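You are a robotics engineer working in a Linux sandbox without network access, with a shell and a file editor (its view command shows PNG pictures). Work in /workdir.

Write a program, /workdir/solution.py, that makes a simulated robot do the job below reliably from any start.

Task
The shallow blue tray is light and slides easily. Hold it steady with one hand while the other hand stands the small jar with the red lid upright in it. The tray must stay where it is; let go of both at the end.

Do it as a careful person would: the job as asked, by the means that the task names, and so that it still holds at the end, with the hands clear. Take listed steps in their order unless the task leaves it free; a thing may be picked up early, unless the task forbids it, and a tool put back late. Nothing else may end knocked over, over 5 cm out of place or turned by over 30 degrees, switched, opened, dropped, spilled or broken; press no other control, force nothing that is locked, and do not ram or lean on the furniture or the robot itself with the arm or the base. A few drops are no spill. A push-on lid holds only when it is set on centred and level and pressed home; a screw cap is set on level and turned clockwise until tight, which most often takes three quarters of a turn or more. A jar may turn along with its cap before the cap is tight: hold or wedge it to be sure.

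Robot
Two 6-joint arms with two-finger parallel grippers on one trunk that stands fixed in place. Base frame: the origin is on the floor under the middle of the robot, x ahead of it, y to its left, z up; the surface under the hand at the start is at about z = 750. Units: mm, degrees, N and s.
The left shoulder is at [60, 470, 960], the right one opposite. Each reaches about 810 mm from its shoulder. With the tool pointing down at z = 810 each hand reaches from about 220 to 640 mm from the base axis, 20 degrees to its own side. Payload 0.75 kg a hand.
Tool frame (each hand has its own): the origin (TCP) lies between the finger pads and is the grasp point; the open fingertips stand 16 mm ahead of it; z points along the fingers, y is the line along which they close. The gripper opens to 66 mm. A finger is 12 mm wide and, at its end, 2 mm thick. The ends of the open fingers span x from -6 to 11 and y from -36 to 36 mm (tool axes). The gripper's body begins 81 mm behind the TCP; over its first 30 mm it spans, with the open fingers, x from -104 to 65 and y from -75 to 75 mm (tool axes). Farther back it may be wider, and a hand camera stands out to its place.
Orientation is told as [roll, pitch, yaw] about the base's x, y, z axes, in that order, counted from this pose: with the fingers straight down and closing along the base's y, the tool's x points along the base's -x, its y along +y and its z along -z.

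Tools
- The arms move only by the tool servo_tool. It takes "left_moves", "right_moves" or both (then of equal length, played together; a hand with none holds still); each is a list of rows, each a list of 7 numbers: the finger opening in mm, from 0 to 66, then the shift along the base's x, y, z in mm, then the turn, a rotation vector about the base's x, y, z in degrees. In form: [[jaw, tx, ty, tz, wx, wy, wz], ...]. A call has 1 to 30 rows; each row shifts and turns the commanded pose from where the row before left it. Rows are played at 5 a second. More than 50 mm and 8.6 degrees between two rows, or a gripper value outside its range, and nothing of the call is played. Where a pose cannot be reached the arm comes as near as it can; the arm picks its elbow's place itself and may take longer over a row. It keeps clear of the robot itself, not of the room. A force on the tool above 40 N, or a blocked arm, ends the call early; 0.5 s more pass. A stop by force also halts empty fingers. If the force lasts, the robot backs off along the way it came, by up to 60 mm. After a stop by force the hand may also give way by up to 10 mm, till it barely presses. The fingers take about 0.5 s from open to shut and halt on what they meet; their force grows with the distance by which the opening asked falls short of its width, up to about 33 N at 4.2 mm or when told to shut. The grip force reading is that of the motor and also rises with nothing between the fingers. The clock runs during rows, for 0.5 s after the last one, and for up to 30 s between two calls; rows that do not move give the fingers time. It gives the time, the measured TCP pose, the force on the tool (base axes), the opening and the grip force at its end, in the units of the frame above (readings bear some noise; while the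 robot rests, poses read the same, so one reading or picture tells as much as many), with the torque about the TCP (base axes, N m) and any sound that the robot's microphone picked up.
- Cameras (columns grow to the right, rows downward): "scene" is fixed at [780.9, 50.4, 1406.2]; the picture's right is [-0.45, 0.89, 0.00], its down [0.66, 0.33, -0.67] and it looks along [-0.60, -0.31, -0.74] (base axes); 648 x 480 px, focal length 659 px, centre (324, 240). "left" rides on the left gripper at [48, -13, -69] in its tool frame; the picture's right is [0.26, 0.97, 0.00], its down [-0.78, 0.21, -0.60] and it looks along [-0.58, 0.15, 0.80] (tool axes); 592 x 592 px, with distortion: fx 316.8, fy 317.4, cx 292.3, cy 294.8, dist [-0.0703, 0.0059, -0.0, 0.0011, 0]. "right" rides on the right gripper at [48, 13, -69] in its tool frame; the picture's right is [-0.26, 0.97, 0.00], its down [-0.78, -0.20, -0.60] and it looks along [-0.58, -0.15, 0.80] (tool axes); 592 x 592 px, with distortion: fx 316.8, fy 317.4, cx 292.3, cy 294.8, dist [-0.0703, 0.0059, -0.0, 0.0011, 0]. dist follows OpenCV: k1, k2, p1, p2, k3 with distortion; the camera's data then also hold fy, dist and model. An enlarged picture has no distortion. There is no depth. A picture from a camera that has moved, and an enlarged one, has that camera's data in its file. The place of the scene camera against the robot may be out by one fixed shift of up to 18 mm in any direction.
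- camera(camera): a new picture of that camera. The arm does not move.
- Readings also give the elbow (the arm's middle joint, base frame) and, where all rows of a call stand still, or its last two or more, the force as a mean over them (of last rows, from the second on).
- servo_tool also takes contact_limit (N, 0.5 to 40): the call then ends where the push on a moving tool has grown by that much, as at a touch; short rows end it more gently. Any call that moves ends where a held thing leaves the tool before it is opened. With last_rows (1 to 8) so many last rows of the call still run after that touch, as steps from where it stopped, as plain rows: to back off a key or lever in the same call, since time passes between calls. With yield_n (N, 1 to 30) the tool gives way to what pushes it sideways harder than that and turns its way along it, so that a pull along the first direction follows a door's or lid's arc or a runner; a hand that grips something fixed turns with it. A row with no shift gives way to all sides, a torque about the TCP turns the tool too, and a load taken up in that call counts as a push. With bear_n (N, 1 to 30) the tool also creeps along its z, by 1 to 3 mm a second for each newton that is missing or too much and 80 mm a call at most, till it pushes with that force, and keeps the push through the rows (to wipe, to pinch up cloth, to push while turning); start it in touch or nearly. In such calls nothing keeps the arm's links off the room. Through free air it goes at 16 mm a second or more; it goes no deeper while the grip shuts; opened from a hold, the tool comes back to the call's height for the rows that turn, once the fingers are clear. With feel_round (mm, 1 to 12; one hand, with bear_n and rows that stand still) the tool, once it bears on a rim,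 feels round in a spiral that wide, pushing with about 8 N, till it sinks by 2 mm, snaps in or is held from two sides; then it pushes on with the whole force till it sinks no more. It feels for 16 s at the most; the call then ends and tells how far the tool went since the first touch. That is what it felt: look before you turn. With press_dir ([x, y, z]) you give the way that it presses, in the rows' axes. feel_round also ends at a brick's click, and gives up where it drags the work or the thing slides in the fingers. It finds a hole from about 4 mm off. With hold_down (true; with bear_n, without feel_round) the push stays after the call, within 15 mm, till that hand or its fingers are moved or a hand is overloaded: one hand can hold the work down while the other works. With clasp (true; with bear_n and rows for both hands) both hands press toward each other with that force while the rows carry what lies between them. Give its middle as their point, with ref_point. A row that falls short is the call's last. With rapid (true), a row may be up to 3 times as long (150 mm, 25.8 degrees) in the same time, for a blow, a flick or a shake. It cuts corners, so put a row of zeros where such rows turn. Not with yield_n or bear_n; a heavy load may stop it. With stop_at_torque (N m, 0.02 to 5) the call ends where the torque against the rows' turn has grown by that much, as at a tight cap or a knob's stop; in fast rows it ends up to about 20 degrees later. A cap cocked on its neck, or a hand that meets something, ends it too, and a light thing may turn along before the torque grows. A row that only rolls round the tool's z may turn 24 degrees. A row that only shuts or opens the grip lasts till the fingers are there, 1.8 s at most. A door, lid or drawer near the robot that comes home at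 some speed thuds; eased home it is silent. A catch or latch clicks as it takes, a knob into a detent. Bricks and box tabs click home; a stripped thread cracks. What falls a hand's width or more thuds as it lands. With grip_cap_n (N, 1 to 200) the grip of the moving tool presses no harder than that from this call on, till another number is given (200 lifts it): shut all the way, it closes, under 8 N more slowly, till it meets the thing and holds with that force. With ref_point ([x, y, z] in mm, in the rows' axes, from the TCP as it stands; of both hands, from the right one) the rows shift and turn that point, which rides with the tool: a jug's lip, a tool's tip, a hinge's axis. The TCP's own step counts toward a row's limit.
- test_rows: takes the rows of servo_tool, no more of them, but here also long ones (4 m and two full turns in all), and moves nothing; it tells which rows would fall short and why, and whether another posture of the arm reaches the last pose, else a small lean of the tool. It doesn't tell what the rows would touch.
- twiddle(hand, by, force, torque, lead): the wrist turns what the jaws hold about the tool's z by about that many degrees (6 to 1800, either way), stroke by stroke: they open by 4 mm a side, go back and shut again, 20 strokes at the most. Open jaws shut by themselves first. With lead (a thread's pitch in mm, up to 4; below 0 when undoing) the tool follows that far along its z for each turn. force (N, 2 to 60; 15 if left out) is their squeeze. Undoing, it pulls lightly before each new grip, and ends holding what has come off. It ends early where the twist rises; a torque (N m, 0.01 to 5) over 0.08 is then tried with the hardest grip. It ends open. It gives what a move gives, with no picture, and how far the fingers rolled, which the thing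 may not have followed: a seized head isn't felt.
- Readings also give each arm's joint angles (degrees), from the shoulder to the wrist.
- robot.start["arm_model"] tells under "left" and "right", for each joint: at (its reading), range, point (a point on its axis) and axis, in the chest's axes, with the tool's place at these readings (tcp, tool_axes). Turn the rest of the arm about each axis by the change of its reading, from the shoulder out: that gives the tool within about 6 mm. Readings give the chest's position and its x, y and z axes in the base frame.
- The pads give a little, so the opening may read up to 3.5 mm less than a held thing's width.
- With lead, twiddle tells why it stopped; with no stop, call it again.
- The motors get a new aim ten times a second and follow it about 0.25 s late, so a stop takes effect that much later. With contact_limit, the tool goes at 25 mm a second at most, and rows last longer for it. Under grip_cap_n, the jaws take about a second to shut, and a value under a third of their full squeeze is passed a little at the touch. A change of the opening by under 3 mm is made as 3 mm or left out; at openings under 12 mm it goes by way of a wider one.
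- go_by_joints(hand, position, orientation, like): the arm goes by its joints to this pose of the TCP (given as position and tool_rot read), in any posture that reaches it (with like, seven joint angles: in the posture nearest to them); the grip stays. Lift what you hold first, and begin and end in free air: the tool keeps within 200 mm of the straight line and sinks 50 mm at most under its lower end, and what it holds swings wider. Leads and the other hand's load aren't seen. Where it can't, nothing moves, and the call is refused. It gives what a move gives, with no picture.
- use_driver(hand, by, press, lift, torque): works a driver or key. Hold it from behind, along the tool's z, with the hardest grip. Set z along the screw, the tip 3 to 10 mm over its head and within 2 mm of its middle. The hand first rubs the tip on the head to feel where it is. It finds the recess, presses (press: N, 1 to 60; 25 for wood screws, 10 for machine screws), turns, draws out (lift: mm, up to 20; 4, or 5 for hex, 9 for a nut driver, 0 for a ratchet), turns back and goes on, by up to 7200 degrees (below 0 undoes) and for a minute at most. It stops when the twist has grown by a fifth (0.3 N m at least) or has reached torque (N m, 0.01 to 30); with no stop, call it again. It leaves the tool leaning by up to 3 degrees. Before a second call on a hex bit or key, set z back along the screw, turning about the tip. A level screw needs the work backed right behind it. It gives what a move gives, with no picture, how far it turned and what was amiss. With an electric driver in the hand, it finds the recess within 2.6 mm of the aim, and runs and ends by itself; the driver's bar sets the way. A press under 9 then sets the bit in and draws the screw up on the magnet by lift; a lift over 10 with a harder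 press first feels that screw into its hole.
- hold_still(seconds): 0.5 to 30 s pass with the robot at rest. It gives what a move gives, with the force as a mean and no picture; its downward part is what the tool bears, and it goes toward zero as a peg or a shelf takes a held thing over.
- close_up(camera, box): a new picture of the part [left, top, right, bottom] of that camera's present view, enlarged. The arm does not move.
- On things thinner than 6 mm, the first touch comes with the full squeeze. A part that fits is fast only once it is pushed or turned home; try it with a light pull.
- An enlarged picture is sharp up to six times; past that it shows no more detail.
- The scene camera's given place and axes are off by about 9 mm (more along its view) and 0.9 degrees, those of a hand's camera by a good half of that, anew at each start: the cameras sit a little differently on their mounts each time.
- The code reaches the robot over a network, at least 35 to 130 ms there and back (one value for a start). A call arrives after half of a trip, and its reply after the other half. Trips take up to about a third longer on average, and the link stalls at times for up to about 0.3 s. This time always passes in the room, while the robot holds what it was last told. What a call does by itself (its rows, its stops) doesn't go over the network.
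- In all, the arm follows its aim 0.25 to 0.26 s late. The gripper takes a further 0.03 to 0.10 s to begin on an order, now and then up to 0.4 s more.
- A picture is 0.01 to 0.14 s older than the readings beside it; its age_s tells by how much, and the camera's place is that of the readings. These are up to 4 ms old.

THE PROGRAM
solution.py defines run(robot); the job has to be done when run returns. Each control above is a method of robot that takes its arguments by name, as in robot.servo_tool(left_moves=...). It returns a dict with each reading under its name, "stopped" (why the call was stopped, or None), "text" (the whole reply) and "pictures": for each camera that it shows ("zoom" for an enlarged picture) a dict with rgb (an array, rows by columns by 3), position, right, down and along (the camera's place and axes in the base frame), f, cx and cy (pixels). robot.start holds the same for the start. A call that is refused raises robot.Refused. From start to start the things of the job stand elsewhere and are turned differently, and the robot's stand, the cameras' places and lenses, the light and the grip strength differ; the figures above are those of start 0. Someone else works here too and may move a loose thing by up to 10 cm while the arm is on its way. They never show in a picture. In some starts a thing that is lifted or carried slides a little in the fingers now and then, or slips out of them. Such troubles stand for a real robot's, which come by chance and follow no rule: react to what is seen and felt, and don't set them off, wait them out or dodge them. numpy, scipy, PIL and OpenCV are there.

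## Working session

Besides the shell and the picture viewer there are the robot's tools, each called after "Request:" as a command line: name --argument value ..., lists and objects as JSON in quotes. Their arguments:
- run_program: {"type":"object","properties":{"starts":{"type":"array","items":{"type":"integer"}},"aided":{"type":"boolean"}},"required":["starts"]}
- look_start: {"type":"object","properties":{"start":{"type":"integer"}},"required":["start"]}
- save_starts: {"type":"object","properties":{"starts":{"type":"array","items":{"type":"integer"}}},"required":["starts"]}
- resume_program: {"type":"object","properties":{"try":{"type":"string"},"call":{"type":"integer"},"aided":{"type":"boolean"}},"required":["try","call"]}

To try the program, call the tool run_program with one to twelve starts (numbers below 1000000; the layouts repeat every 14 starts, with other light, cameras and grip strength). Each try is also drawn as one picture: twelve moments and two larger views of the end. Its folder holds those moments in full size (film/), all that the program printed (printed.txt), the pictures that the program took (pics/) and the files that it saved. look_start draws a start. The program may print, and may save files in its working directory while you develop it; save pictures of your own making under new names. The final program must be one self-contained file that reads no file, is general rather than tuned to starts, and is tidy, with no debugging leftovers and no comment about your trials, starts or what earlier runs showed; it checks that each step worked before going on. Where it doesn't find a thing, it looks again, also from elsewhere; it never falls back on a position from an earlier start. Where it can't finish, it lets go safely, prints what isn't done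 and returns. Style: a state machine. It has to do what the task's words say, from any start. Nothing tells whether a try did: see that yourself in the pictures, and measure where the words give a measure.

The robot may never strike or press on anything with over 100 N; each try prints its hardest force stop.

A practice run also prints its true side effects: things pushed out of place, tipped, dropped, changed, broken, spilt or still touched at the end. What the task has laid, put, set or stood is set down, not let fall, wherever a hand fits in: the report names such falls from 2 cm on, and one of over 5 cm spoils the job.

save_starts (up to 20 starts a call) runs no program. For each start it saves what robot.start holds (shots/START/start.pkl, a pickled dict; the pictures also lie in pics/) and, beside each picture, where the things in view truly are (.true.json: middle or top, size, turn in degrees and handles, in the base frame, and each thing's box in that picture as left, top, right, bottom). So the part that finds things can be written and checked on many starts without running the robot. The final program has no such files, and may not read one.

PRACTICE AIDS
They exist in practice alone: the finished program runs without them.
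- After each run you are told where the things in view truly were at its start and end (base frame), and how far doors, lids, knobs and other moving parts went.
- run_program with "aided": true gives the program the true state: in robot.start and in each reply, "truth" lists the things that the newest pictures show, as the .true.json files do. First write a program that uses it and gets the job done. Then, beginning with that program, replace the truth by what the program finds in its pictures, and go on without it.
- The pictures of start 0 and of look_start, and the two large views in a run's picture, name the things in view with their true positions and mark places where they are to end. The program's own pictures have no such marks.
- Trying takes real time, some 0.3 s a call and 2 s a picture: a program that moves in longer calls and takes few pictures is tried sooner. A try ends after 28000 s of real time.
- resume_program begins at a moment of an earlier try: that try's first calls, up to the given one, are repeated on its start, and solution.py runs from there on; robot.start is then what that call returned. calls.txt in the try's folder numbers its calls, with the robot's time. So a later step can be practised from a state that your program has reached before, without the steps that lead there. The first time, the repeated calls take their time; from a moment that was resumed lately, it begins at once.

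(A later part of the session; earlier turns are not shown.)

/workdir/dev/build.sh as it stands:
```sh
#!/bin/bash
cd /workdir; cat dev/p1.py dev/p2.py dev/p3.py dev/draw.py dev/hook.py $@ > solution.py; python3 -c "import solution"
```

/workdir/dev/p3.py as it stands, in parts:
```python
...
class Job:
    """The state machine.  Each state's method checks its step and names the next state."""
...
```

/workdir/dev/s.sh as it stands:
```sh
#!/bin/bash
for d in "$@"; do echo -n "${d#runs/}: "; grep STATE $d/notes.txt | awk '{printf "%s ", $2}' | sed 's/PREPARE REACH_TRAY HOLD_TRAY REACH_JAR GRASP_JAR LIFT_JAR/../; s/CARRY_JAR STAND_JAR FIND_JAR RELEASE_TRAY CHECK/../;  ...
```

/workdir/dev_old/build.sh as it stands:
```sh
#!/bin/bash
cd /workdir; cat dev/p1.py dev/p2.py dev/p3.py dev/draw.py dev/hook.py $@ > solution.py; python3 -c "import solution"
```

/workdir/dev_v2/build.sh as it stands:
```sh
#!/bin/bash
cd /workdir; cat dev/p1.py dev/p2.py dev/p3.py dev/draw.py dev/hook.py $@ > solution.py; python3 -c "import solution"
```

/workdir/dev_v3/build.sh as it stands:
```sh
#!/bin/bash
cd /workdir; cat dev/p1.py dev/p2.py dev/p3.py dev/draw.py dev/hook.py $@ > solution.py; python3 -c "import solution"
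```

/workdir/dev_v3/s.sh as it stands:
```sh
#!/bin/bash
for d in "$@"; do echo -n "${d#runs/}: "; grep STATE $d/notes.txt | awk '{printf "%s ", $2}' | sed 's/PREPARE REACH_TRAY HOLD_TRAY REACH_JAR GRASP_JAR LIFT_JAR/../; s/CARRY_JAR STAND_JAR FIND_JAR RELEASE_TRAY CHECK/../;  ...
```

Request:
run_program --starts '[5,10,11,12,13,16,17,22]' --aided true

```text
start 5: the program ran to its end; ended at 84 s after 63 calls; force stops 0; side effects: none; picture: runs/016_start5/film.png
truly, at the start (base frame, mm): blue motor tray middle [375.0, 174.0, 767.0], turned -110.0 degrees; M3 parts jar middle [395.0, -90.0, 777.0], turned -90.0 degrees; blue motor tray top [375.0, 174.0, 752.0], turned -110.0 degrees; red jar lid middle [395.0, -90.0, 802.0], turned -90.0 degrees; blue jar lid middle [395.0, -210.0, 802.0], turned -90.0 degrees; M2 parts jar middle [395.0, -210.0, 777.0], turned -90.0 degrees; battery checker middle [615.0, -200.0, 766.0], turned 0.0 degrees; radio pitch stick middle [676.0, -86.0, 814.0], turned to -0.0 degrees (shut -25.0, open 25.0); radio throttle stick middle [664.0, 6.0, 811.0], turned to -25.0 degrees (shut -25.0, open 25.0); yellow battery middle [595.0, -300.0, 768.0], turned -90.0 degrees; radio power button middle [672.0, -40.0, 792.0], slid to -0.0 (shut 0.0, open 2.0); radio roll gimbal middle [676.0, -86.0, 788.0], turned to 0.0 degrees (shut -25.0, open 25.0); radio controller middle [678.0, -40.0, 774.0], turned -90.0 degrees; circuit board middle [625.0, 255.0, 756.0], turned -84.0 degrees; circuit board middle [625.0, 180.0, 756.0], turned -98.0 degrees; radio yaw gimbal middle [676.0, 6.0, 788.0], turned to 0.0 degrees (shut -25.0, open 25.0)
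truly, at the end (base frame, mm): blue motor tray middle [375.0, 173.0, 767.0], turned -110.0 degrees; M3 parts jar middle [369.0, 153.0, 779.0], turned -53.0 degrees; blue motor tray top [375.0, 173.0, 752.0], turned -110.0 degrees; blue jar lid middle [395.0, -210.0, 802.0], turned -90.0 degrees; red jar lid middle [369.0, 153.0, 804.0], turned -53.0 degrees; M2 parts jar middle [395.0, -210.0, 777.0], turned -90.0 degrees; yellow battery middle [595.0, -300.0, 768.0], turned -90.0 degrees; circuit board middle [625.0, 255.0, 756.0], turned -84.0 degrees; circuit board middle [625.0, 180.0, 756.0], turned -98.0 degrees; battery checker middle [615.0, -200.0, 766.0], turned 0.0 degrees; yellow battery black lead middle [593.0, -401.0, 758.0]; yellow battery red lead middle [600.0, -401.0, 762.0]; parts dish middle [635.0, 102.0, 762.0], turned -90.0 degrees; charge lead plug middle [662.0, -236.0, 754.0], turned 180.0 degrees; blue battery middle [685.0, -300.0, 766.0], turned -90.0 degrees; charge lead middle [687.0, -181.0, 753.0]
truly, parts that move: radio pitch stick turns from -25 (shut) to 25 (open) degrees: -0 at the start, -0 to -0 on the way, -0 at the end; radio throttle stick turns from -25 (shut) to 25 (open) degrees: -25 at the start, -25 to -25 on the way, -25 at the end; radio power button slides from 0 (shut) to 2 (open) mm: -0 at the start, -0 to -0 on the way, -0 at the end; radio roll gimbal turns from -25 (shut) to 25 (open) degrees: 0 at the start, 0 to 0 on the way, 0 at the end; radio yaw gimbal turns from -25 (shut) to 25 (open) degrees: 0 at the start, 0 to 0 on the way, 0 at the end; radio beeper switch turns from -20 (shut) to 20 (open) degrees: -20 at the start, -20 to -20 on the way, -20 at the end; charger mode dial turns from -30 (shut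) to 30 (open) degrees: 30 at the start, 30 to 30 on the way, 30 at the end; charger start button slides from 0 (shut) to 2 (open) mm: -0 at the start, -0 to -0 on the way, -0 at the end
The jar stands in the tray, and both hands are clear.

start 10: the program ran to its end; ended at 89 s after 58 calls; force stops 0; side effects: none; picture: runs/016_start10/film.png
truly, at the start (base frame, mm): blue motor tray middle [433.0, 44.0, 767.0], turned -77.0 degrees; M3 parts jar middle [480.0, -200.0, 777.0], turned -90.0 degrees; blue motor tray top [433.0, 44.0, 752.0], turned -77.0 degrees; red jar lid middle [480.0, -200.0, 802.0], turned -90.0 degrees; blue jar lid middle [480.0, -320.0, 802.0], turned -90.0 degrees; M2 parts jar middle [480.0, -320.0, 777.0], turned -90.0 degrees
truly, at the end (base frame, mm): blue motor tray middle [435.0, 43.0, 767.0], turned -77.0 degrees; M3 parts jar middle [442.0, 24.0, 779.0], turned -83.0 degrees; blue motor tray top [435.0, 43.0, 752.0], turned -77.0 degrees; blue jar lid middle [480.0, -320.0, 802.0], turned -90.0 degrees; M2 parts jar middle [480.0, -320.0, 777.0], turned -90.0 degrees; red jar lid middle [442.0, 24.0, 804.0], turned -83.0 degrees; yellow battery middle [645.0, -350.0, 768.0], turned -90.0 degrees; battery checker middle [665.0, -250.0, 766.0], turned 0.0 degrees; circuit board middle [675.0, 205.0, 756.0], turned -84.0 degrees; circuit board middle [675.0, 130.0, 756.0], turned -98.0 degrees; radio pitch stick middle [726.0, -136.0, 814.0], turned to -0.0 degrees (shut -25.0, open 25.0); charge lead plug middle [712.0, -286.0, 754.0], turned 180.0 degrees; yellow battery black lead middle [643.0, -451.0, 758.0]; yellow battery red lead middle [650.0, -451.0, 762.0]; radio roll gimbal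 middle [726.0, -136.0, 788.0], turned to 0.0 degrees (shut -25.0, open 25.0); radio power button middle [722.0, -90.0, 792.0], slid to -0.0 (shut 0.0, open 2.0)
truly, parts that move: radio pitch stick turns from -25 (shut) to 25 (open) degrees: -0 at the start, -0 to -0 on the way, -0 at the end; radio roll gimbal turns from -25 (shut) to 25 (open) degrees: 0 at the start, 0 to 0 on the way, 0 at the end; radio power button slides from 0 (shut) to 2 (open) mm: -0 at the start, -0 to -0 on the way, -0 at the end; radio throttle stick turns from -25 (shut) to 25 (open) degrees: -25 at the start, -25 to -25 on the way, -25 at the end; radio beeper switch turns from -20 (shut) to 20 (open) degrees: -20 at the start, -20 to -20 on the way, -20 at the end; radio yaw gimbal turns from -25 (shut) to 25 (open) degrees: 0 at the start, 0 to 0 on the way, 0 at the end; radio arm switch turns from -20 (shut) to 20 (open) degrees: -20 at the start, -20 to -20 on the way, -20 at the end
The jar stands in the tray, and both hands are clear.

start 11: the program ran to its end; ended at 75 s after 56 calls; force stops 0; side effects: none; picture: runs/016_start11/film.png
truly, at the start (base frame, mm): blue motor tray middle [409.0, 192.0, 767.0], turned 136.0 degrees; M3 parts jar middle [430.0, -141.0, 777.0], turned -90.0 degrees; blue motor tray top [409.0, 192.0, 752.0], turned 136.0 degrees; red jar lid middle [430.0, -141.0, 802.0], turned -90.0 degrees; blue jar lid middle [430.0, -261.0, 802.0], turned -90.0 degrees; M2 parts jar middle [430.0, -261.0, 777.0], turned -90.0 degrees; battery checker middle [615.0, -200.0, 766.0], turned 0.0 degrees; yellow battery middle [595.0, -300.0, 768.0], turned -90.0 degrees; radio pitch stick middle [676.0, -86.0, 814.0],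 turned to -0.0 degrees (shut -25.0, open 25.0); radio roll gimbal middle [676.0, -86.0, 788.0], turned to 0.0 degrees (shut -25.0, open 25.0); radio throttle stick middle [664.0, 6.0, 811.0], turned to -25.0 degrees (shut -25.0, open 25.0); radio power button middle [672.0, -40.0, 792.0], slid to -0.0 (shut 0.0, open 2.0); charge lead plug middle [662.0, -236.0, 754.0], turned 180.0 degrees; radio controller middle [678.0, -40.0, 774.0], turned -90.0 degrees
truly, at the end (base frame, mm): blue motor tray middle [409.0, 192.0, 767.0], turned 136.0 degrees; M3 parts jar middle [428.0, 179.0, 779.0], turned 11.0 degrees; blue motor tray top [409.0, 192.0, 752.0], turned 136.0 degrees; red jar lid middle [428.0, 179.0, 804.0], turned 11.0 degrees; blue jar lid middle [430.0, -261.0, 802.0], turned -90.0 degrees; M2 parts jar middle [430.0, -261.0, 777.0], turned -90.0 degrees; yellow battery middle [595.0, -300.0, 768.0], turned -90.0 degrees; circuit board middle [625.0, 255.0, 756.0], turned -84.0 degrees; circuit board middle [625.0, 180.0, 756.0], turned -98.0 degrees; battery checker middle [615.0, -200.0, 766.0], turned 0.0 degrees; yellow battery black lead middle [593.0, -401.0, 758.0]; yellow battery red lead middle [600.0, -401.0, 762.0]; parts dish middle [635.0, 102.0, 762.0], turned -90.0 degrees; charge lead plug middle [662.0, -236.0, 754.0], turned 180.0 degrees; blue battery middle [685.0, -300.0, 766.0], turned -90.0 degrees; charge lead middle [687.0, -181.0, 753.0]
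truly, parts that move: radio pitch stick turns from -25 (shut) to 25 (open) degrees: -0 at the start, -0 to -0 on the way, -0 at the end; radio roll gimbal turns from -25 (shut) to 25 (open) degrees: 0 at the start, 0 to 0 on the way, 0 at the end; radio throttle stick turns from -25 (shut) to 25 (open) degrees: -25 at the start, -25 to -25 on the way, -25 at the end; radio power button slides from 0 (shut) to 2 (open) mm: -0 at the start, -0 to -0 on the way, -0 at the end; radio yaw gimbal turns from -25 (shut) to 25 (open) degrees: 0 at the start, 0 to 0 on the way, 0 at the end; charger mode dial turns from -30 (shut) to 30 (open) degrees: 30 at the start, 30 to 30 on the way, 30 at the end; charger start button slides from 0 (shut) to 2 (open) mm: -0 at the start, -0 to -0 on the way, -0 at the end; charger stop button slides from 0 (shut) to 2 (open) mm: -0 at the start, -0 to -0 on the way, -0 at the end
The jar stands in the tray, and both hands are clear.

start 12: the program ran to its end; ended at 81 s after 56 calls; force stops 0; side effects: none; picture: runs/016_start12/film.png
truly, at the start (base frame, mm): blue motor tray middle [425.0, 181.0, 767.0], turned 116.0 degrees; M3 parts jar middle [480.0, 67.0, 777.0], turned -90.0 degrees; blue motor tray top [425.0, 181.0, 752.0], turned 116.0 degrees; blue jar lid middle [480.0, -53.0, 802.0], turned -90.0 degrees; M2 parts jar middle [480.0, -53.0, 777.0], turned -90.0 degrees; red jar lid middle [480.0, 67.0, 802.0], turned -90.0 degrees; circuit board middle [675.0, 255.0, 756.0], turned -84.0 degrees; radio throttle stick middle [714.0, 6.0, 811.0], turned to -25.0 degrees (shut -25.0, open 25.0); battery checker middle [665.0, -200.0, 766.0], turned 0.0 degrees; radio pitch stick middle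 [726.0, -86.0, 814.0], turned to -0.0 degrees (shut -25.0, open 25.0); circuit board middle [675.0, 180.0, 756.0], turned -98.0 degrees; radio power button middle [722.0, -40.0, 792.0], slid to -0.0 (shut 0.0, open 2.0); radio controller middle [728.0, -40.0, 774.0], turned -90.0 degrees; radio roll gimbal middle [726.0, -86.0, 788.0], turned to 0.0 degrees (shut -25.0, open 25.0); radio yaw gimbal middle [726.0, 6.0, 788.0], turned to 0.0 degrees (shut -25.0, open 25.0); parts dish middle [685.0, 102.0, 762.0], turned -90.0 degrees
truly, at the end (base frame, mm): blue motor tray middle [428.0, 180.0, 767.0], turned 116.0 degrees; M3 parts jar middle [438.0, 166.0, 779.0], turned -38.0 degrees; blue motor tray top [428.0, 180.0, 752.0], turned 116.0 degrees; red jar lid middle [438.0, 166.0, 804.0], turned -38.0 degrees; blue jar lid middle [480.0, -53.0, 802.0], turned -90.0 degrees; M2 parts jar middle [480.0, -53.0, 777.0], turned -90.0 degrees; yellow battery middle [645.0, -300.0, 768.0], turned -90.0 degrees; circuit board middle [675.0, 255.0, 756.0], turned -84.0 degrees; circuit board middle [675.0, 180.0, 756.0], turned -98.0 degrees; battery checker middle [665.0, -200.0, 766.0], turned 0.0 degrees; yellow battery black lead middle [643.0, -401.0, 758.0]; yellow battery red lead middle [650.0, -401.0, 762.0]; parts dish middle [685.0, 102.0, 762.0], turned -90.0 degrees; charge lead plug middle [712.0, -236.0, 754.0], turned 180.0 degrees; radio pitch stick middle [726.0, -86.0, 814.0], turned to -0.0 degrees (shut -25.0, open 25.0); blue battery middle [735.0, -300.0, 766.0], turned -90.0 degrees
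truly, parts that move: radio throttle stick turns from -25 (shut) to 25 (open) degrees: -25 at the start, -25 to -25 on the way, -25 at the end; radio pitch stick turns from -25 (shut) to 25 (open) degrees: -0 at the start, -0 to -0 on the way, -0 at the end; radio power button slides from 0 (shut) to 2 (open) mm: -0 at the start, -0 to -0 on the way, -0 at the end; radio roll gimbal turns from -25 (shut) to 25 (open) degrees: 0 at the start, 0 to 0 on the way, 0 at the end; radio yaw gimbal turns from -25 (shut) to 25 (open) degrees: 0 at the start, 0 to 0 on the way, 0 at the end; radio beeper switch turns from -20 (shut) to 20 (open) degrees: -20 at the start, -20 to -20 on the way, -20 at the end; radio arm switch turns from -20 (shut) to 20 (open) degrees: -20 at the start, -20 to -20 on the way, -20 at the end; spare 2306 motor bell turns from 0 (shut) to 360 (open) degrees: -0 at the start, -0 to -0 on the way, -0 at the end
The jar stands in the tray, and both hands are clear.

start 13: the program ran to its end; ended at 92 s after 63 calls; force stops 0; side effects: none; picture: runs/016_start13/film.png
truly, at the start (base frame, mm): blue motor tray middle [437.0, 72.0, 767.0], turned -149.0 degrees; M3 parts jar middle [430.0, -94.0, 777.0], turned -90.0 degrees; blue motor tray top [437.0, 72.0, 752.0], turned -149.0 degrees; red jar lid middle [430.0, -94.0, 802.0], turned -90.0 degrees; blue jar lid middle [430.0, -214.0, 802.0], turned -90.0 degrees; M2 parts jar middle [430.0, -214.0, 777.0], turned -90.0 degrees; radio throttle stick middle [664.0, -44.0, 811.0], turned to -25.0 degrees (shut -25.0, open 25.0); circuit board middle [625.0, 130.0, 756.0], turned -98.0 degrees; radio pitch stick middle [676.0, -136.0, 814.0], turned to -0.0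 degrees (shut -25.0, open 25.0); battery checker middle [615.0, -250.0, 766.0], turned 0.0 degrees; circuit board middle [625.0, 205.0, 756.0], turned -84.0 degrees; radio power button middle [672.0, -90.0, 792.0], slid to -0.0 (shut 0.0, open 2.0); radio roll gimbal middle [676.0, -136.0, 788.0], turned to 0.0 degrees (shut -25.0, open 25.0); parts dish middle [635.0, 52.0, 762.0], turned -90.0 degrees; radio controller middle [678.0, -90.0, 774.0], turned -90.0 degrees; radio yaw gimbal middle [676.0, -44.0, 788.0], turned to 0.0 degrees (shut -25.0, open 25.0)
truly, at the end (base frame, mm): blue motor tray middle [437.0, 71.0, 767.0], turned -149.0 degrees; M3 parts jar middle [416.0, 59.0, 779.0], turned -138.0 degrees; blue motor tray top [437.0, 71.0, 752.0], turned -149.0 degrees; blue jar lid middle [430.0, -214.0, 802.0], turned -90.0 degrees; M2 parts jar middle [430.0, -214.0, 777.0], turned -90.0 degrees; red jar lid middle [416.0, 59.0, 804.0], turned -138.0 degrees; circuit board middle [625.0, 205.0, 756.0], turned -84.0 degrees; yellow battery middle [595.0, -350.0, 768.0], turned -90.0 degrees; battery checker middle [615.0, -250.0, 766.0], turned 0.0 degrees; circuit board middle [625.0, 130.0, 756.0], turned -98.0 degrees; radio pitch stick middle [676.0, -136.0, 814.0], turned to -0.0 degrees (shut -25.0, open 25.0); radio roll gimbal middle [676.0, -136.0, 788.0], turned to 0.0 degrees (shut -25.0, open 25.0); charge lead plug middle [662.0, -286.0, 754.0], turned -180.0 degrees; radio power button middle [672.0, -90.0, 792.0], slid to -0.0 (shut 0.0, open 2.0); radio beeper switch middle [709.0, -148.0, 803.0], turned to -20.0 degrees (shut -20.0, open 20.0); radio throttle stick middle [664.0, -44.0, 811.0], turned to -25.0 degrees (shut -25.0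, open 25.0)
truly, parts that move: radio throttle stick turns from -25 (shut) to 25 (open) degrees: -25 at the start, -25 to -25 on the way, -25 at the end; radio pitch stick turns from -25 (shut) to 25 (open) degrees: -0 at the start, -0 to -0 on the way, -0 at the end; radio power button slides from 0 (shut) to 2 (open) mm: -0 at the start, -0 to -0 on the way, -0 at the end; radio roll gimbal turns from -25 (shut) to 25 (open) degrees: 0 at the start, 0 to 0 on the way, 0 at the end; radio yaw gimbal turns from -25 (shut) to 25 (open) degrees: 0 at the start, 0 to 0 on the way, 0 at the end; radio beeper switch turns from -20 (shut) to 20 (open) degrees: -20 at the start, -20 to -20 on the way, -20 at the end; radio arm switch turns from -20 (shut) to 20 (open) degrees: -20 at the start, -20 to -20 on the way, -20 at the end
The jar stands in the tray, and both hands are clear.

start 16: the program ran to its end; ended at 80 s after 59 calls; force stops 0; side effects: none; picture: runs/016_start16/film.png
truly, at the start (base frame, mm): blue motor tray middle [492.0, 32.0, 767.0], turned 7.0 degrees; M3 parts jar middle [574.0, -90.0, 777.0], turned -90.0 degrees; blue motor tray top [492.0, 32.0, 752.0], turned 7.0 degrees; red jar lid middle [574.0, -90.0, 802.0], turned -90.0 degrees; blue jar lid middle [574.0, -210.0, 802.0], turned -90.0 degrees; M2 parts jar middle [574.0, -210.0, 777.0], turned -90.0 degrees; circuit board middle [675.0, 180.0, 756.0], turned -98.0 degrees; parts dish middle [685.0, 102.0, 762.0], turned -90.0 degrees; circuit board middle [675.0, 255.0, 756.0], turned -84.0 degrees; radio throttle stick middle [714.0, 6.0, 811.0], turned to -25.0 degrees (shut -25.0, open 25.0); battery checker middle [665.0, -200.0, 766.0],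 turned 0.0 degrees
truly, at the end (base frame, mm): blue motor tray middle [492.0, 32.0, 767.0], turned 7.0 degrees; M3 parts jar middle [480.0, 31.0, 779.0], turned -80.0 degrees; blue motor tray top [492.0, 32.0, 752.0], turned 7.0 degrees; blue jar lid middle [574.0, -210.0, 802.0], turned -90.0 degrees; M2 parts jar middle [574.0, -210.0, 777.0], turned -90.0 degrees; red jar lid middle [480.0, 31.0, 804.0], turned -80.0 degrees; yellow battery middle [645.0, -300.0, 768.0], turned -90.0 degrees; battery checker middle [665.0, -200.0, 766.0], turned 0.0 degrees; circuit board middle [675.0, 255.0, 756.0], turned -84.0 degrees; circuit board middle [675.0, 180.0, 756.0], turned -98.0 degrees; yellow battery black lead middle [643.0, -401.0, 758.0]; yellow battery red lead middle [650.0, -401.0, 762.0]; charge lead plug middle [712.0, -236.0, 754.0], turned 180.0 degrees; parts dish middle [685.0, 102.0, 762.0], turned -90.0 degrees; radio pitch stick middle [726.0, -86.0, 814.0], turned to -0.0 degrees (shut -25.0, open 25.0); blue battery middle [735.0, -300.0, 766.0], turned -90.0 degrees
truly, parts that move: radio throttle stick turns from -25 (shut) to 25 (open) degrees: -25 at the start, -25 to -25 on the way, -25 at the end; radio pitch stick turns from -25 (shut) to 25 (open) degrees: -0 at the start, -0 to -0 on the way, -0 at the end; radio beeper switch turns from -20 (shut) to 20 (open) degrees: -20 at the start, -20 to -20 on the way, -20 at the end; spare 2306 motor bell turns from 0 (shut) to 360 (open) degrees: -0 at the start, -0 to -0 on the way, -0 at the end; radio power button slides from 0 (shut) to 2 (open) mm: -0 at the start, -0 to -0 on the way, -0 at the end; radio roll gimbal turns from -25 (shut) to 25 (open) degrees: 0 at the start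, 0 to 0 on the way, 0 at the end; radio yaw gimbal turns from -25 (shut) to 25 (open) degrees: 0 at the start, 0 to 0 on the way, 0 at the end; radio arm switch turns from -20 (shut) to 20 (open) degrees: -20 at the start, -20 to -20 on the way, -20 at the end
The jar stands in the tray, and both hands are clear.

start 17: the program ran to its end; ended at 81 s after 60 calls; force stops 0; side effects: none; picture: runs/016_start17/film.png
truly, at the start (base frame, mm): blue motor tray middle [397.0, 138.0, 767.0], turned 163.0 degrees; M3 parts jar middle [430.0, -78.0, 777.0], turned -90.0 degrees; blue motor tray top [397.0, 138.0, 752.0], turned 163.0 degrees; red jar lid middle [430.0, -78.0, 802.0], turned -90.0 degrees; blue jar lid middle [430.0, -198.0, 802.0], turned -90.0 degrees; M2 parts jar middle [430.0, -198.0, 777.0], turned -90.0 degrees; radio throttle stick middle [664.0, -44.0, 811.0], turned to -25.0 degrees (shut -25.0, open 25.0); battery checker middle [615.0, -250.0, 766.0], turned 0.0 degrees; radio pitch stick middle [676.0, -136.0, 814.0], turned to -0.0 degrees (shut -25.0, open 25.0); radio power button middle [672.0, -90.0, 792.0], slid to -0.0 (shut 0.0, open 2.0); radio roll gimbal middle [676.0, -136.0, 788.0], turned to 0.0 degrees (shut -25.0, open 25.0); radio controller middle [678.0, -90.0, 774.0], turned -90.0 degrees; radio yaw gimbal middle [676.0, -44.0, 788.0], turned to 0.0 degrees (shut -25.0, open 25.0); yellow battery middle [595.0, -350.0, 768.0], turned -90.0 degrees; radio beeper switch middle [708.0, -148.0, 803.0], turned to -20.0 degrees (shut -20.0, open 20.0); parts dish middle [635.0, 52.0, 762.0], turned -90.0 degrees
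truly, at the end (base frame, mm): blue motor tray middle [398.0, 136.0, 767.0], turned 163.0 degrees; M3 parts jar middle [381.0, 144.0, 779.0], turned -61.0 degrees; blue motor tray top [398.0, 136.0, 752.0], turned 163.0 degrees; blue jar lid middle [430.0, -198.0, 802.0], turned -90.0 degrees; red jar lid middle [381.0, 144.0, 804.0], turned -61.0 degrees; M2 parts jar middle [430.0, -198.0, 777.0], turned -90.0 degrees; yellow battery middle [595.0, -350.0, 768.0], turned -90.0 degrees; battery checker middle [615.0, -250.0, 766.0], turned 0.0 degrees; circuit board middle [625.0, 205.0, 756.0], turned -84.0 degrees; circuit board middle [625.0, 130.0, 756.0], turned -98.0 degrees; charge lead plug middle [662.0, -286.0, 754.0], turned 180.0 degrees; radio roll gimbal middle [676.0, -136.0, 788.0], turned to 0.0 degrees (shut -25.0, open 25.0); yellow battery black lead middle [593.0, -451.0, 758.0]; yellow battery red lead middle [600.0, -451.0, 762.0]; radio power button middle [672.0, -90.0, 792.0], slid to -0.0 (shut 0.0, open 2.0); radio beeper switch middle [708.0, -148.0, 803.0], turned to -20.0 degrees (shut -20.0, open 20.0)
truly, parts that move: radio throttle stick turns from -25 (shut) to 25 (open) degrees: -25 at the start, -25 to -25 on the way, -25 at the end; radio pitch stick turns from -25 (shut) to 25 (open) degrees: -0 at the start, -0 to -0 on the way, -0 at the end; radio power button slides from 0 (shut) to 2 (open) mm: -0 at the start, -0 to -0 on the way, -0 at the end; radio roll gimbal turns from -25 (shut) to 25 (open) degrees: 0 at the start, 0 to 0 on the way, 0 at the end; radio yaw gimbal turns from -25 (shut) to 25 (open) degrees: 0 at the start, 0 to 0 on the way, 0 at the end; radio beeper switch turns from -20 (shut) to 20 (open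) degrees: -20 at the start, -20 to -20 on the way, -20 at the end; radio arm switch turns from -20 (shut) to 20 (open) degrees: -20 at the start, -20 to -20 on the way, -20 at the end
The jar stands in the tray, and both hands are clear.

start 22: the program ran to its end; ended at 81 s after 64 calls; force stops 0; side effects: none; picture: runs/016_start22/film.png
truly, at the start (base frame, mm): blue motor tray middle [519.0, -53.0, 767.0], turned -126.0 degrees; M3 parts jar middle [480.0, -239.0, 777.0], turned -90.0 degrees; blue motor tray top [519.0, -53.0, 752.0], turned -126.0 degrees; blue jar lid middle [480.0, -359.0, 802.0], turned -90.0 degrees; red jar lid middle [480.0, -239.0, 802.0], turned -90.0 degrees; M2 parts jar middle [480.0, -359.0, 777.0], turned -90.0 degrees; yellow battery middle [645.0, -350.0, 768.0], turned -90.0 degrees; yellow battery black lead middle [643.0, -451.0, 758.0]; yellow battery red lead middle [651.0, -451.0, 762.0]; battery checker middle [665.0, -250.0, 766.0], turned 0.0 degrees; charge lead plug middle [712.0, -286.0, 754.0], turned -180.0 degrees; yellow battery plug middle [649.0, -526.0, 754.0], turned -180.0 degrees; blue battery middle [735.0, -350.0, 766.0], turned -90.0 degrees; radio pitch stick middle [726.0, -136.0, 814.0], turned to -0.0 degrees (shut -25.0, open 25.0); blue battery black lead middle [733.0, -451.0, 758.0]; charge lead middle [737.0, -231.0, 753.0]
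truly, at the end (base frame, mm): blue motor tray middle [520.0, -55.0, 767.0], turned -126.0 degrees; M3 parts jar middle [507.0, -68.0, 779.0], turned -77.0 degrees; blue motor tray top [520.0, -55.0, 752.0], turned -126.0 degrees; blue jar lid middle [480.0, -359.0, 802.0], turned -90.0 degrees; M2 parts jar middle [480.0, -359.0, 777.0], turned -90.0 degrees; red jar lid middle [507.0, -68.0, 804.0], turned -77.0 degrees; yellow battery middle [645.0, -350.0, 768.0], turned -90.0 degrees; battery checker middle [665.0, -250.0, 766.0], turned 0.0 degrees; circuit board middle [675.0, 205.0, 756.0], turned -84.0 degrees; radio pitch stick middle [726.0, -136.0, 814.0], turned to -0.0 degrees (shut -25.0, open 25.0); circuit board middle [675.0, 130.0, 756.0], turned -98.0 degrees; charge lead plug middle [712.0, -286.0, 754.0], turned -180.0 degrees; yellow battery black lead middle [643.0, -451.0, 758.0]; radio roll gimbal middle [726.0, -136.0, 788.0], turned to 0.0 degrees (shut -25.0, open 25.0); yellow battery red lead middle [651.0, -451.0, 762.0]; charge lead middle [737.0, -231.0, 753.0]
truly, parts that move: radio pitch stick turns from -25 (shut) to 25 (open) degrees: -0 at the start, -0 to -0 on the way, -0 at the end; radio roll gimbal turns from -25 (shut) to 25 (open) degrees: 0 at the start, 0 to 0 on the way, 0 at the end; radio beeper switch turns from -20 (shut) to 20 (open) degrees: -20 at the start, -20 to -20 on the way, -20 at the end; radio arm switch turns from -20 (shut) to 20 (open) degrees: -20 at the start, -20 to -20 on the way, -20 at the end; radio throttle stick turns from -25 (shut) to 25 (open) degrees: -25 at the start, -25 to -25 on the way, -25 at the end; radio yaw gimbal turns from -25 (shut) to 25 (open) degrees: 0 at the start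, 0 to 0 on the way, 0 at the end; radio power button slides from 0 (shut) to 2 (open) mm: -0 at the start, -0 to -0 on the way, -0 at the end
The jar stands in the tray, and both hands are clear.
```

```bash
cd /workdir; bash dev/s.sh runs/016_* | cut -c1-220; cat > dev/inject2.py <<'EOF'

# dev only: the finder goes blind for the red jar once the tray is held
_hold, _find_jar, _blind = Job.hold_tray, find_jar, []
def hold_tray(self):
    s = _hold(self); _blind.append(1); return s
def find_jar(view, colour="red"):
    return None if _blind and colour == "red" else _find_jar(view, colour)
Job.hold_tray = hold_tray
EOF
bash dev/build.sh dev/inject2.py
```

```text
016_start10: PREPARE REACH_T REACH_T HOLD_T REACH_J GRASP_J LIFT_J .. slide 1.0 0.4 slide 0.4 0.3  [-15.8 3.1 41.8]  [-0.9 0.0 44. ] down 5 2 0 1 drift 2.02 none:0
016_start11: PREPARE REACH_T HOLD_T REACH_J REACH_J GRASP_J LIFT_J .. slide 1.1 1.3 slide 2.6 2.5  [ 4.2 -2.2 34.1] down 6 5 4 drift 0.27 none:0
016_start12: PREPARE REACH_T HOLD_T REACH_J REACH_J GRASP_J LIFT_J .. slide 0.3 0.3  [-3.3 -4.4 40.8] down 9 3 -0 0 0 drift 1.88 none:0
016_start13: PREPARE REACH_T HOLD_T REACH_J REACH_J GRASP_J LIFT_J .. slide 0.1 0.1 slide 0.1 0.0  [ 9.5 5.4 44.2]  [ 3.6 1.8 44.9] down 7 0 0 1 drift 0.89 none:0
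016_start16: PREPARE REACH_T HOLD_T REACH_J REACH_J GRASP_J LIFT_J .. slide 0.3 0.1  [ 5.2 -6.8 45.4]  [ 1.6 0.2 42.7] down 3 1 0 0 drift 0.45 none:1
016_start17: PREPARE REACH_T HOLD_T REACH_J REACH_J GRASP_J LIFT_J .. slide 0.8 0.2 slide 0.7 0.1  [ 8.6 -8.4 38.4]  [ 1.7 0.3 44.1] down 8 1 0 0 drift 2.35 none:0
016_start22: PREPARE REACH_T HOLD_T REACH_J REACH_J GRASP_J LIFT_J .. slide 0.1 0.2 slide 0.3 0.2  [-8.4 1.5 40.7]  [ 1.3 0.9 42.6] down 8 4 1 0 0 drift 2.88 none:1
016_start5: PREPARE REACH_T HOLD_T REACH_J REACH_J GRASP_J LIFT_J .. slide 0.9 0.2 slide 0.6 0.2  [ 4.8 11.4 39.3 ]  [ 0.1 -0.0 41.7] down 7 5 4 drift 2.23 none:0
```

Request:
run_program --starts '[4,9,6]' --aided true

```text
start 4: the program ran to its end; ended at 129 s after 74 calls; force stops 0; side effects: none; picture: runs/017_start4/film.png
truly, at the start (base frame, mm): blue motor tray middle [413.0, -132.0, 767.0], turned 179.0 degrees; M3 parts jar middle [430.0, -225.0, 777.0], turned -90.0 degrees; blue motor tray top [413.0, -132.0, 752.0], turned 179.0 degrees; blue jar lid middle [430.0, -345.0, 802.0], turned -90.0 degrees; red jar lid middle [430.0, -225.0, 802.0], turned -90.0 degrees; M2 parts jar middle [430.0, -345.0, 777.0], turned -90.0 degrees; radio throttle stick middle [664.0, 6.0, 811.0], turned to -25.0 degrees (shut -25.0, open 25.0); parts dish middle [635.0, 102.0, 762.0], turned -90.0 degrees; radio power button middle [672.0, -40.0, 792.0], slid to -0.0 (shut 0.0, open 2.0); radio pitch stick middle [676.0, -86.0, 814.0], turned to -0.0 degrees (shut -25.0, open 25.0); radio yaw gimbal middle [676.0, 6.0, 788.0], turned to 0.0 degrees (shut -25.0, open 25.0); radio controller middle [678.0, -40.0, 774.0], turned -90.0 degrees; radio roll gimbal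 middle [676.0, -86.0, 788.0], turned to 0.0 degrees (shut -25.0, open 25.0); yellow battery middle [595.0, -300.0, 768.0], turned -90.0 degrees; circuit board middle [625.0, 180.0, 756.0], turned -98.0 degrees; battery checker middle [615.0, -200.0, 766.0], turned 0.0 degrees
truly, at the end (base frame, mm): blue motor tray middle [415.0, -132.0, 767.0], turned 179.0 degrees; M3 parts jar middle [430.0, -225.0, 777.0], turned -90.0 degrees; blue motor tray top [415.0, -132.0, 752.0], turned 179.0 degrees; blue jar lid middle [430.0, -345.0, 802.0], turned -90.0 degrees; M2 parts jar middle [430.0, -345.0, 777.0], turned -90.0 degrees; red jar lid middle [430.0, -225.0, 802.0], turned -90.0 degrees; yellow battery black lead middle [593.0, -401.0, 758.0]; yellow battery red lead middle [601.0, -401.0, 762.0]; yellow battery middle [595.0, -300.0, 768.0], turned -90.0 degrees; yellow battery plug middle [599.0, -476.0, 754.0], turned -180.0 degrees; battery checker middle [615.0, -200.0, 766.0], turned 0.0 degrees; blue battery black lead middle [683.0, -401.0, 758.0]; blue battery middle [685.0, -300.0, 766.0], turned -90.0 degrees; blue battery red lead middle [691.0, -401.0, 761.0]; charge lead plug middle [662.0, -236.0, 754.0], turned -180.0 degrees; circuit board middle [625.0, 180.0, 756.0], turned -98.0 degrees
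truly, parts that move: radio throttle stick turns from -25 (shut) to 25 (open) degrees: -25 at the start, -25 to -25 on the way, -25 at the end; radio power button slides from 0 (shut) to 2 (open) mm: -0 at the start, -0 to -0 on the way, -0 at the end; radio pitch stick turns from -25 (shut) to 25 (open) degrees: -0 at the start, -0 to -0 on the way, -0 at the end; radio yaw gimbal turns from -25 (shut) to 25 (open) degrees: 0 at the start, 0 to 0 on the way, 0 at the end; radio roll gimbal turns from -25 (shut) to 25 (open) degrees: 0 at the start, 0 to 0 on the way, 0 at the end; charger mode dial turns from -30 (shut) to 30 (open) degrees: 30 at the start, 30 to 30 on the way, 30 at the end; charger start button slides from 0 (shut) to 2 (open) mm: -0 at the start, -0 to -0 on the way, -0 at the end; charger stop button slides from 0 (shut) to 2 (open) mm: -0 at the start, -0 to -0 on the way, -0 at the end
REACH_JAR: the jar isn't seen where it was
FIND_JAR: the upright jar is nowhere in sight
CHECK: no picture shows both the tray and the upright jar
Not done: the jar hasn't been seen standing upright in the tray.

start 9: the program ran to its end; ended at 123 s after 75 calls; force stops 0; side effects: none; picture: runs/017_start9/film.png
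truly, at the start (base frame, mm): blue motor tray middle [454.0, 175.0, 767.0], turned -150.0 degrees; M3 parts jar middle [430.0, 8.0, 777.0], turned -90.0 degrees; blue motor tray top [454.0, 175.0, 752.0], turned -150.0 degrees; blue jar lid middle [430.0, -112.0, 802.0], turned -90.0 degrees; red jar lid middle [430.0, 8.0, 802.0], turned -90.0 degrees; M2 parts jar middle [430.0, -112.0, 777.0], turned -90.0 degrees; circuit board middle [625.0, 305.0, 756.0], turned -84.0 degrees; circuit board middle [625.0, 230.0, 756.0], turned -98.0 degrees; battery checker middle [615.0, -150.0, 766.0], turned 0.0 degrees; radio pitch stick middle [676.0, -36.0, 814.0], turned to -0.0 degrees (shut -25.0, open 25.0); soldering iron middle [763.0, 420.0, 790.0], turned 0.0 degrees; radio throttle stick middle [664.0, 56.0, 811.0], turned to -25.0 degrees (shut -25.0, open 25.0); soldering iron cord middle [659.0, 556.0, 756.0]; radio power button middle [672.0, 10.0, 792.0], slid to -0.0 (shut 0.0, open 2.0); radio roll gimbal middle [676.0, -36.0, 788.0], turned to 0.0 degrees (shut -25.0, open 25.0); yellow battery middle [595.0, -250.0, 768.0], turned -90.0 degrees
truly, at the end (base frame, mm): blue motor tray middle [458.0, 175.0, 767.0], turned -149.0 degrees; M3 parts jar middle [430.0, 8.0, 777.0], turned -90.0 degrees; blue motor tray top [458.0, 175.0, 752.0], turned -149.0 degrees; yellow battery black lead middle [593.0, -351.0, 758.0]; yellow battery red lead middle [600.0, -351.0, 762.0]; yellow battery plug middle [599.0, -426.0, 754.0], turned -180.0 degrees; yellow battery middle [595.0, -250.0, 768.0], turned -90.0 degrees; blue jar lid middle [430.0, -112.0, 802.0], turned -90.0 degrees; propeller nut middle [415.0, -641.0, 794.0], turned -90.0 degrees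; tied strap bundle middle [530.0, -603.0, 770.0], turned -88.0 degrees; red nose starboard propeller middle [408.0, -650.0, 786.0], turned -90.0 degrees; M2 parts jar middle [430.0, -112.0, 777.0], turned -90.0 degrees; red jar lid middle [430.0, 8.0, 802.0], turned -90.0 degrees; blue battery black lead middle [683.0, -352.0, 758.0]; red drone nose starboard motor middle [415.0, -641.0, 776.0], turned to 0.0 degrees (shut 0.0, open 360.0); blue battery red lead middle [690.0, -351.0, 761.0]
truly, parts that move: radio pitch stick turns from -25 (shut) to 25 (open) degrees: -0 at the start, -0 to -0 on the way, -0 at the end; radio throttle stick turns from -25 (shut) to 25 (open) degrees: -25 at the start, -25 to -25 on the way, -25 at the end; radio power button slides from 0 (shut) to 2 (open) mm: -0 at the start, -0 to -0 on the way, -0 at the end; radio roll gimbal turns from -25 (shut) to 25 (open) degrees: 0 at the start, 0 to 0 on the way, 0 at the end; radio yaw gimbal turns from -25 (shut) to 25 (open) degrees: 0 at the start, 0 to 0 on the way, 0 at the end; charger mode dial turns from -30 (shut) to 30 (open) degrees: 30 at the start, 30 to 30 on the way, 30 at the end; charger start button slides from 0 (shut) to 2 (open) mm: -0 at the start, -0 to -0 on the way, -0 at the end; charger stop button slides from 0 (shut) to 2 (open) mm: -0 at the start, -0 to -0 on the way, -0 at the end
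REACH_JAR: the jar isn't seen where it was
FIND_JAR: the upright jar is nowhere in sight
CHECK: no picture shows both the tray and the upright jar
Not done: the jar hasn't been seen standing upright in the tray.

start 6: the program ran to its end; ended at 147 s after 73 calls; force stops 0; side effects: none; picture: runs/017_start6/film.png
truly, at the start (base frame, mm): blue motor tray middle [365.0, -8.0, 767.0], turned -180.0 degrees; M3 parts jar middle [380.0, -142.0, 777.0], turned -90.0 degrees; blue motor tray top [365.0, -8.0, 752.0], turned -180.0 degrees; blue jar lid middle [380.0, -262.0, 802.0], turned -90.0 degrees; red jar lid middle [380.0, -142.0, 802.0], turned -90.0 degrees; M2 parts jar middle [380.0, -262.0, 777.0], turned -90.0 degrees; yellow battery middle [545.0, -300.0, 768.0], turned -90.0 degrees; radio throttle stick middle [614.0, 6.0, 811.0], turned to -25.0 degrees (shut -25.0, open 25.0); battery checker middle [565.0, -200.0, 766.0], turned 0.0 degrees; parts dish middle [585.0, 102.0, 762.0], turned -90.0 degrees; circuit board middle [575.0, 180.0, 756.0], turned -98.0 degrees; radio pitch stick middle [626.0, -86.0, 814.0], turned to -0.0 degrees (shut -25.0, open 25.0); radio yaw gimbal middle [626.0, 6.0, 788.0], turned to 0.0 degrees (shut -25.0, open 25.0); radio power button middle [622.0, -40.0, 792.0], slid to -0.0 (shut 0.0, open 2.0); charge lead plug middle [612.0, -236.0, 754.0], turned 180.0 degrees; radio arm switch middle [659.0, 18.0, 803.0], turned to -20.0 degrees (shut -20.0, open 20.0)
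truly, at the end (base frame, mm): blue motor tray middle [365.0, -9.0, 767.0], turned -180.0 degrees; M3 parts jar middle [380.0, -142.0, 777.0], turned -90.0 degrees; blue motor tray top [365.0, -9.0, 752.0], turned -180.0 degrees; blue jar lid middle [380.0, -262.0, 802.0], turned -90.0 degrees; M2 parts jar middle [380.0, -262.0, 777.0], turned -90.0 degrees; yellow battery black lead middle [543.0, -401.0, 758.0]; yellow battery red lead middle [550.0, -401.0, 762.0]; yellow battery middle [545.0, -300.0, 768.0], turned -90.0 degrees; yellow battery plug middle [549.0, -476.0, 754.0], turned -180.0 degrees; red jar lid middle [380.0, -142.0, 802.0], turned -90.0 degrees; blue battery black lead middle [633.0, -402.0, 758.0]; blue battery middle [635.0, -300.0, 766.0], turned -90.0 degrees; blue battery red lead middle [640.0, -401.0, 761.0]; battery checker middle [565.0, -200.0, 766.0], turned 0.0 degrees; charge lead plug middle [612.0, -236.0, 754.0], turned 180.0 degrees; circuit board middle [575.0, 255.0, 756.0], turned -84.0 degrees
truly, parts that move: radio throttle stick turns from -25 (shut) to 25 (open) degrees: -25 at the start, -25 to -25 on the way, -25 at the end; radio pitch stick turns from -25 (shut) to 25 (open) degrees: -0 at the start, -0 to -0 on the way, -0 at the end; radio yaw gimbal turns from -25 (shut) to 25 (open) degrees: 0 at the start, 0 to 0 on the way, 0 at the end; radio power button slides from 0 (shut) to 2 (open) mm: -0 at the start, -0 to -0 on the way, -0 at the end; radio arm switch turns from -20 (shut) to 20 (open) degrees: -20 at the start, -20 to -20 on the way, -20 at the end; radio roll gimbal turns from -25 (shut) to 25 (open) degrees: 0 at the start, 0 to 0 on the way, 0 at the end; radio beeper switch turns from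 -20 (shut) to 20 (open) degrees: -20 at the start, -20 to -20 on the way, -20 at the end
REACH_JAR: the jar isn't seen where it was
FIND_JAR: the upright jar is nowhere in sight
CHECK: no picture shows both the tray and the upright jar
Not done: the jar hasn't been seen standing upright in the tray.
```

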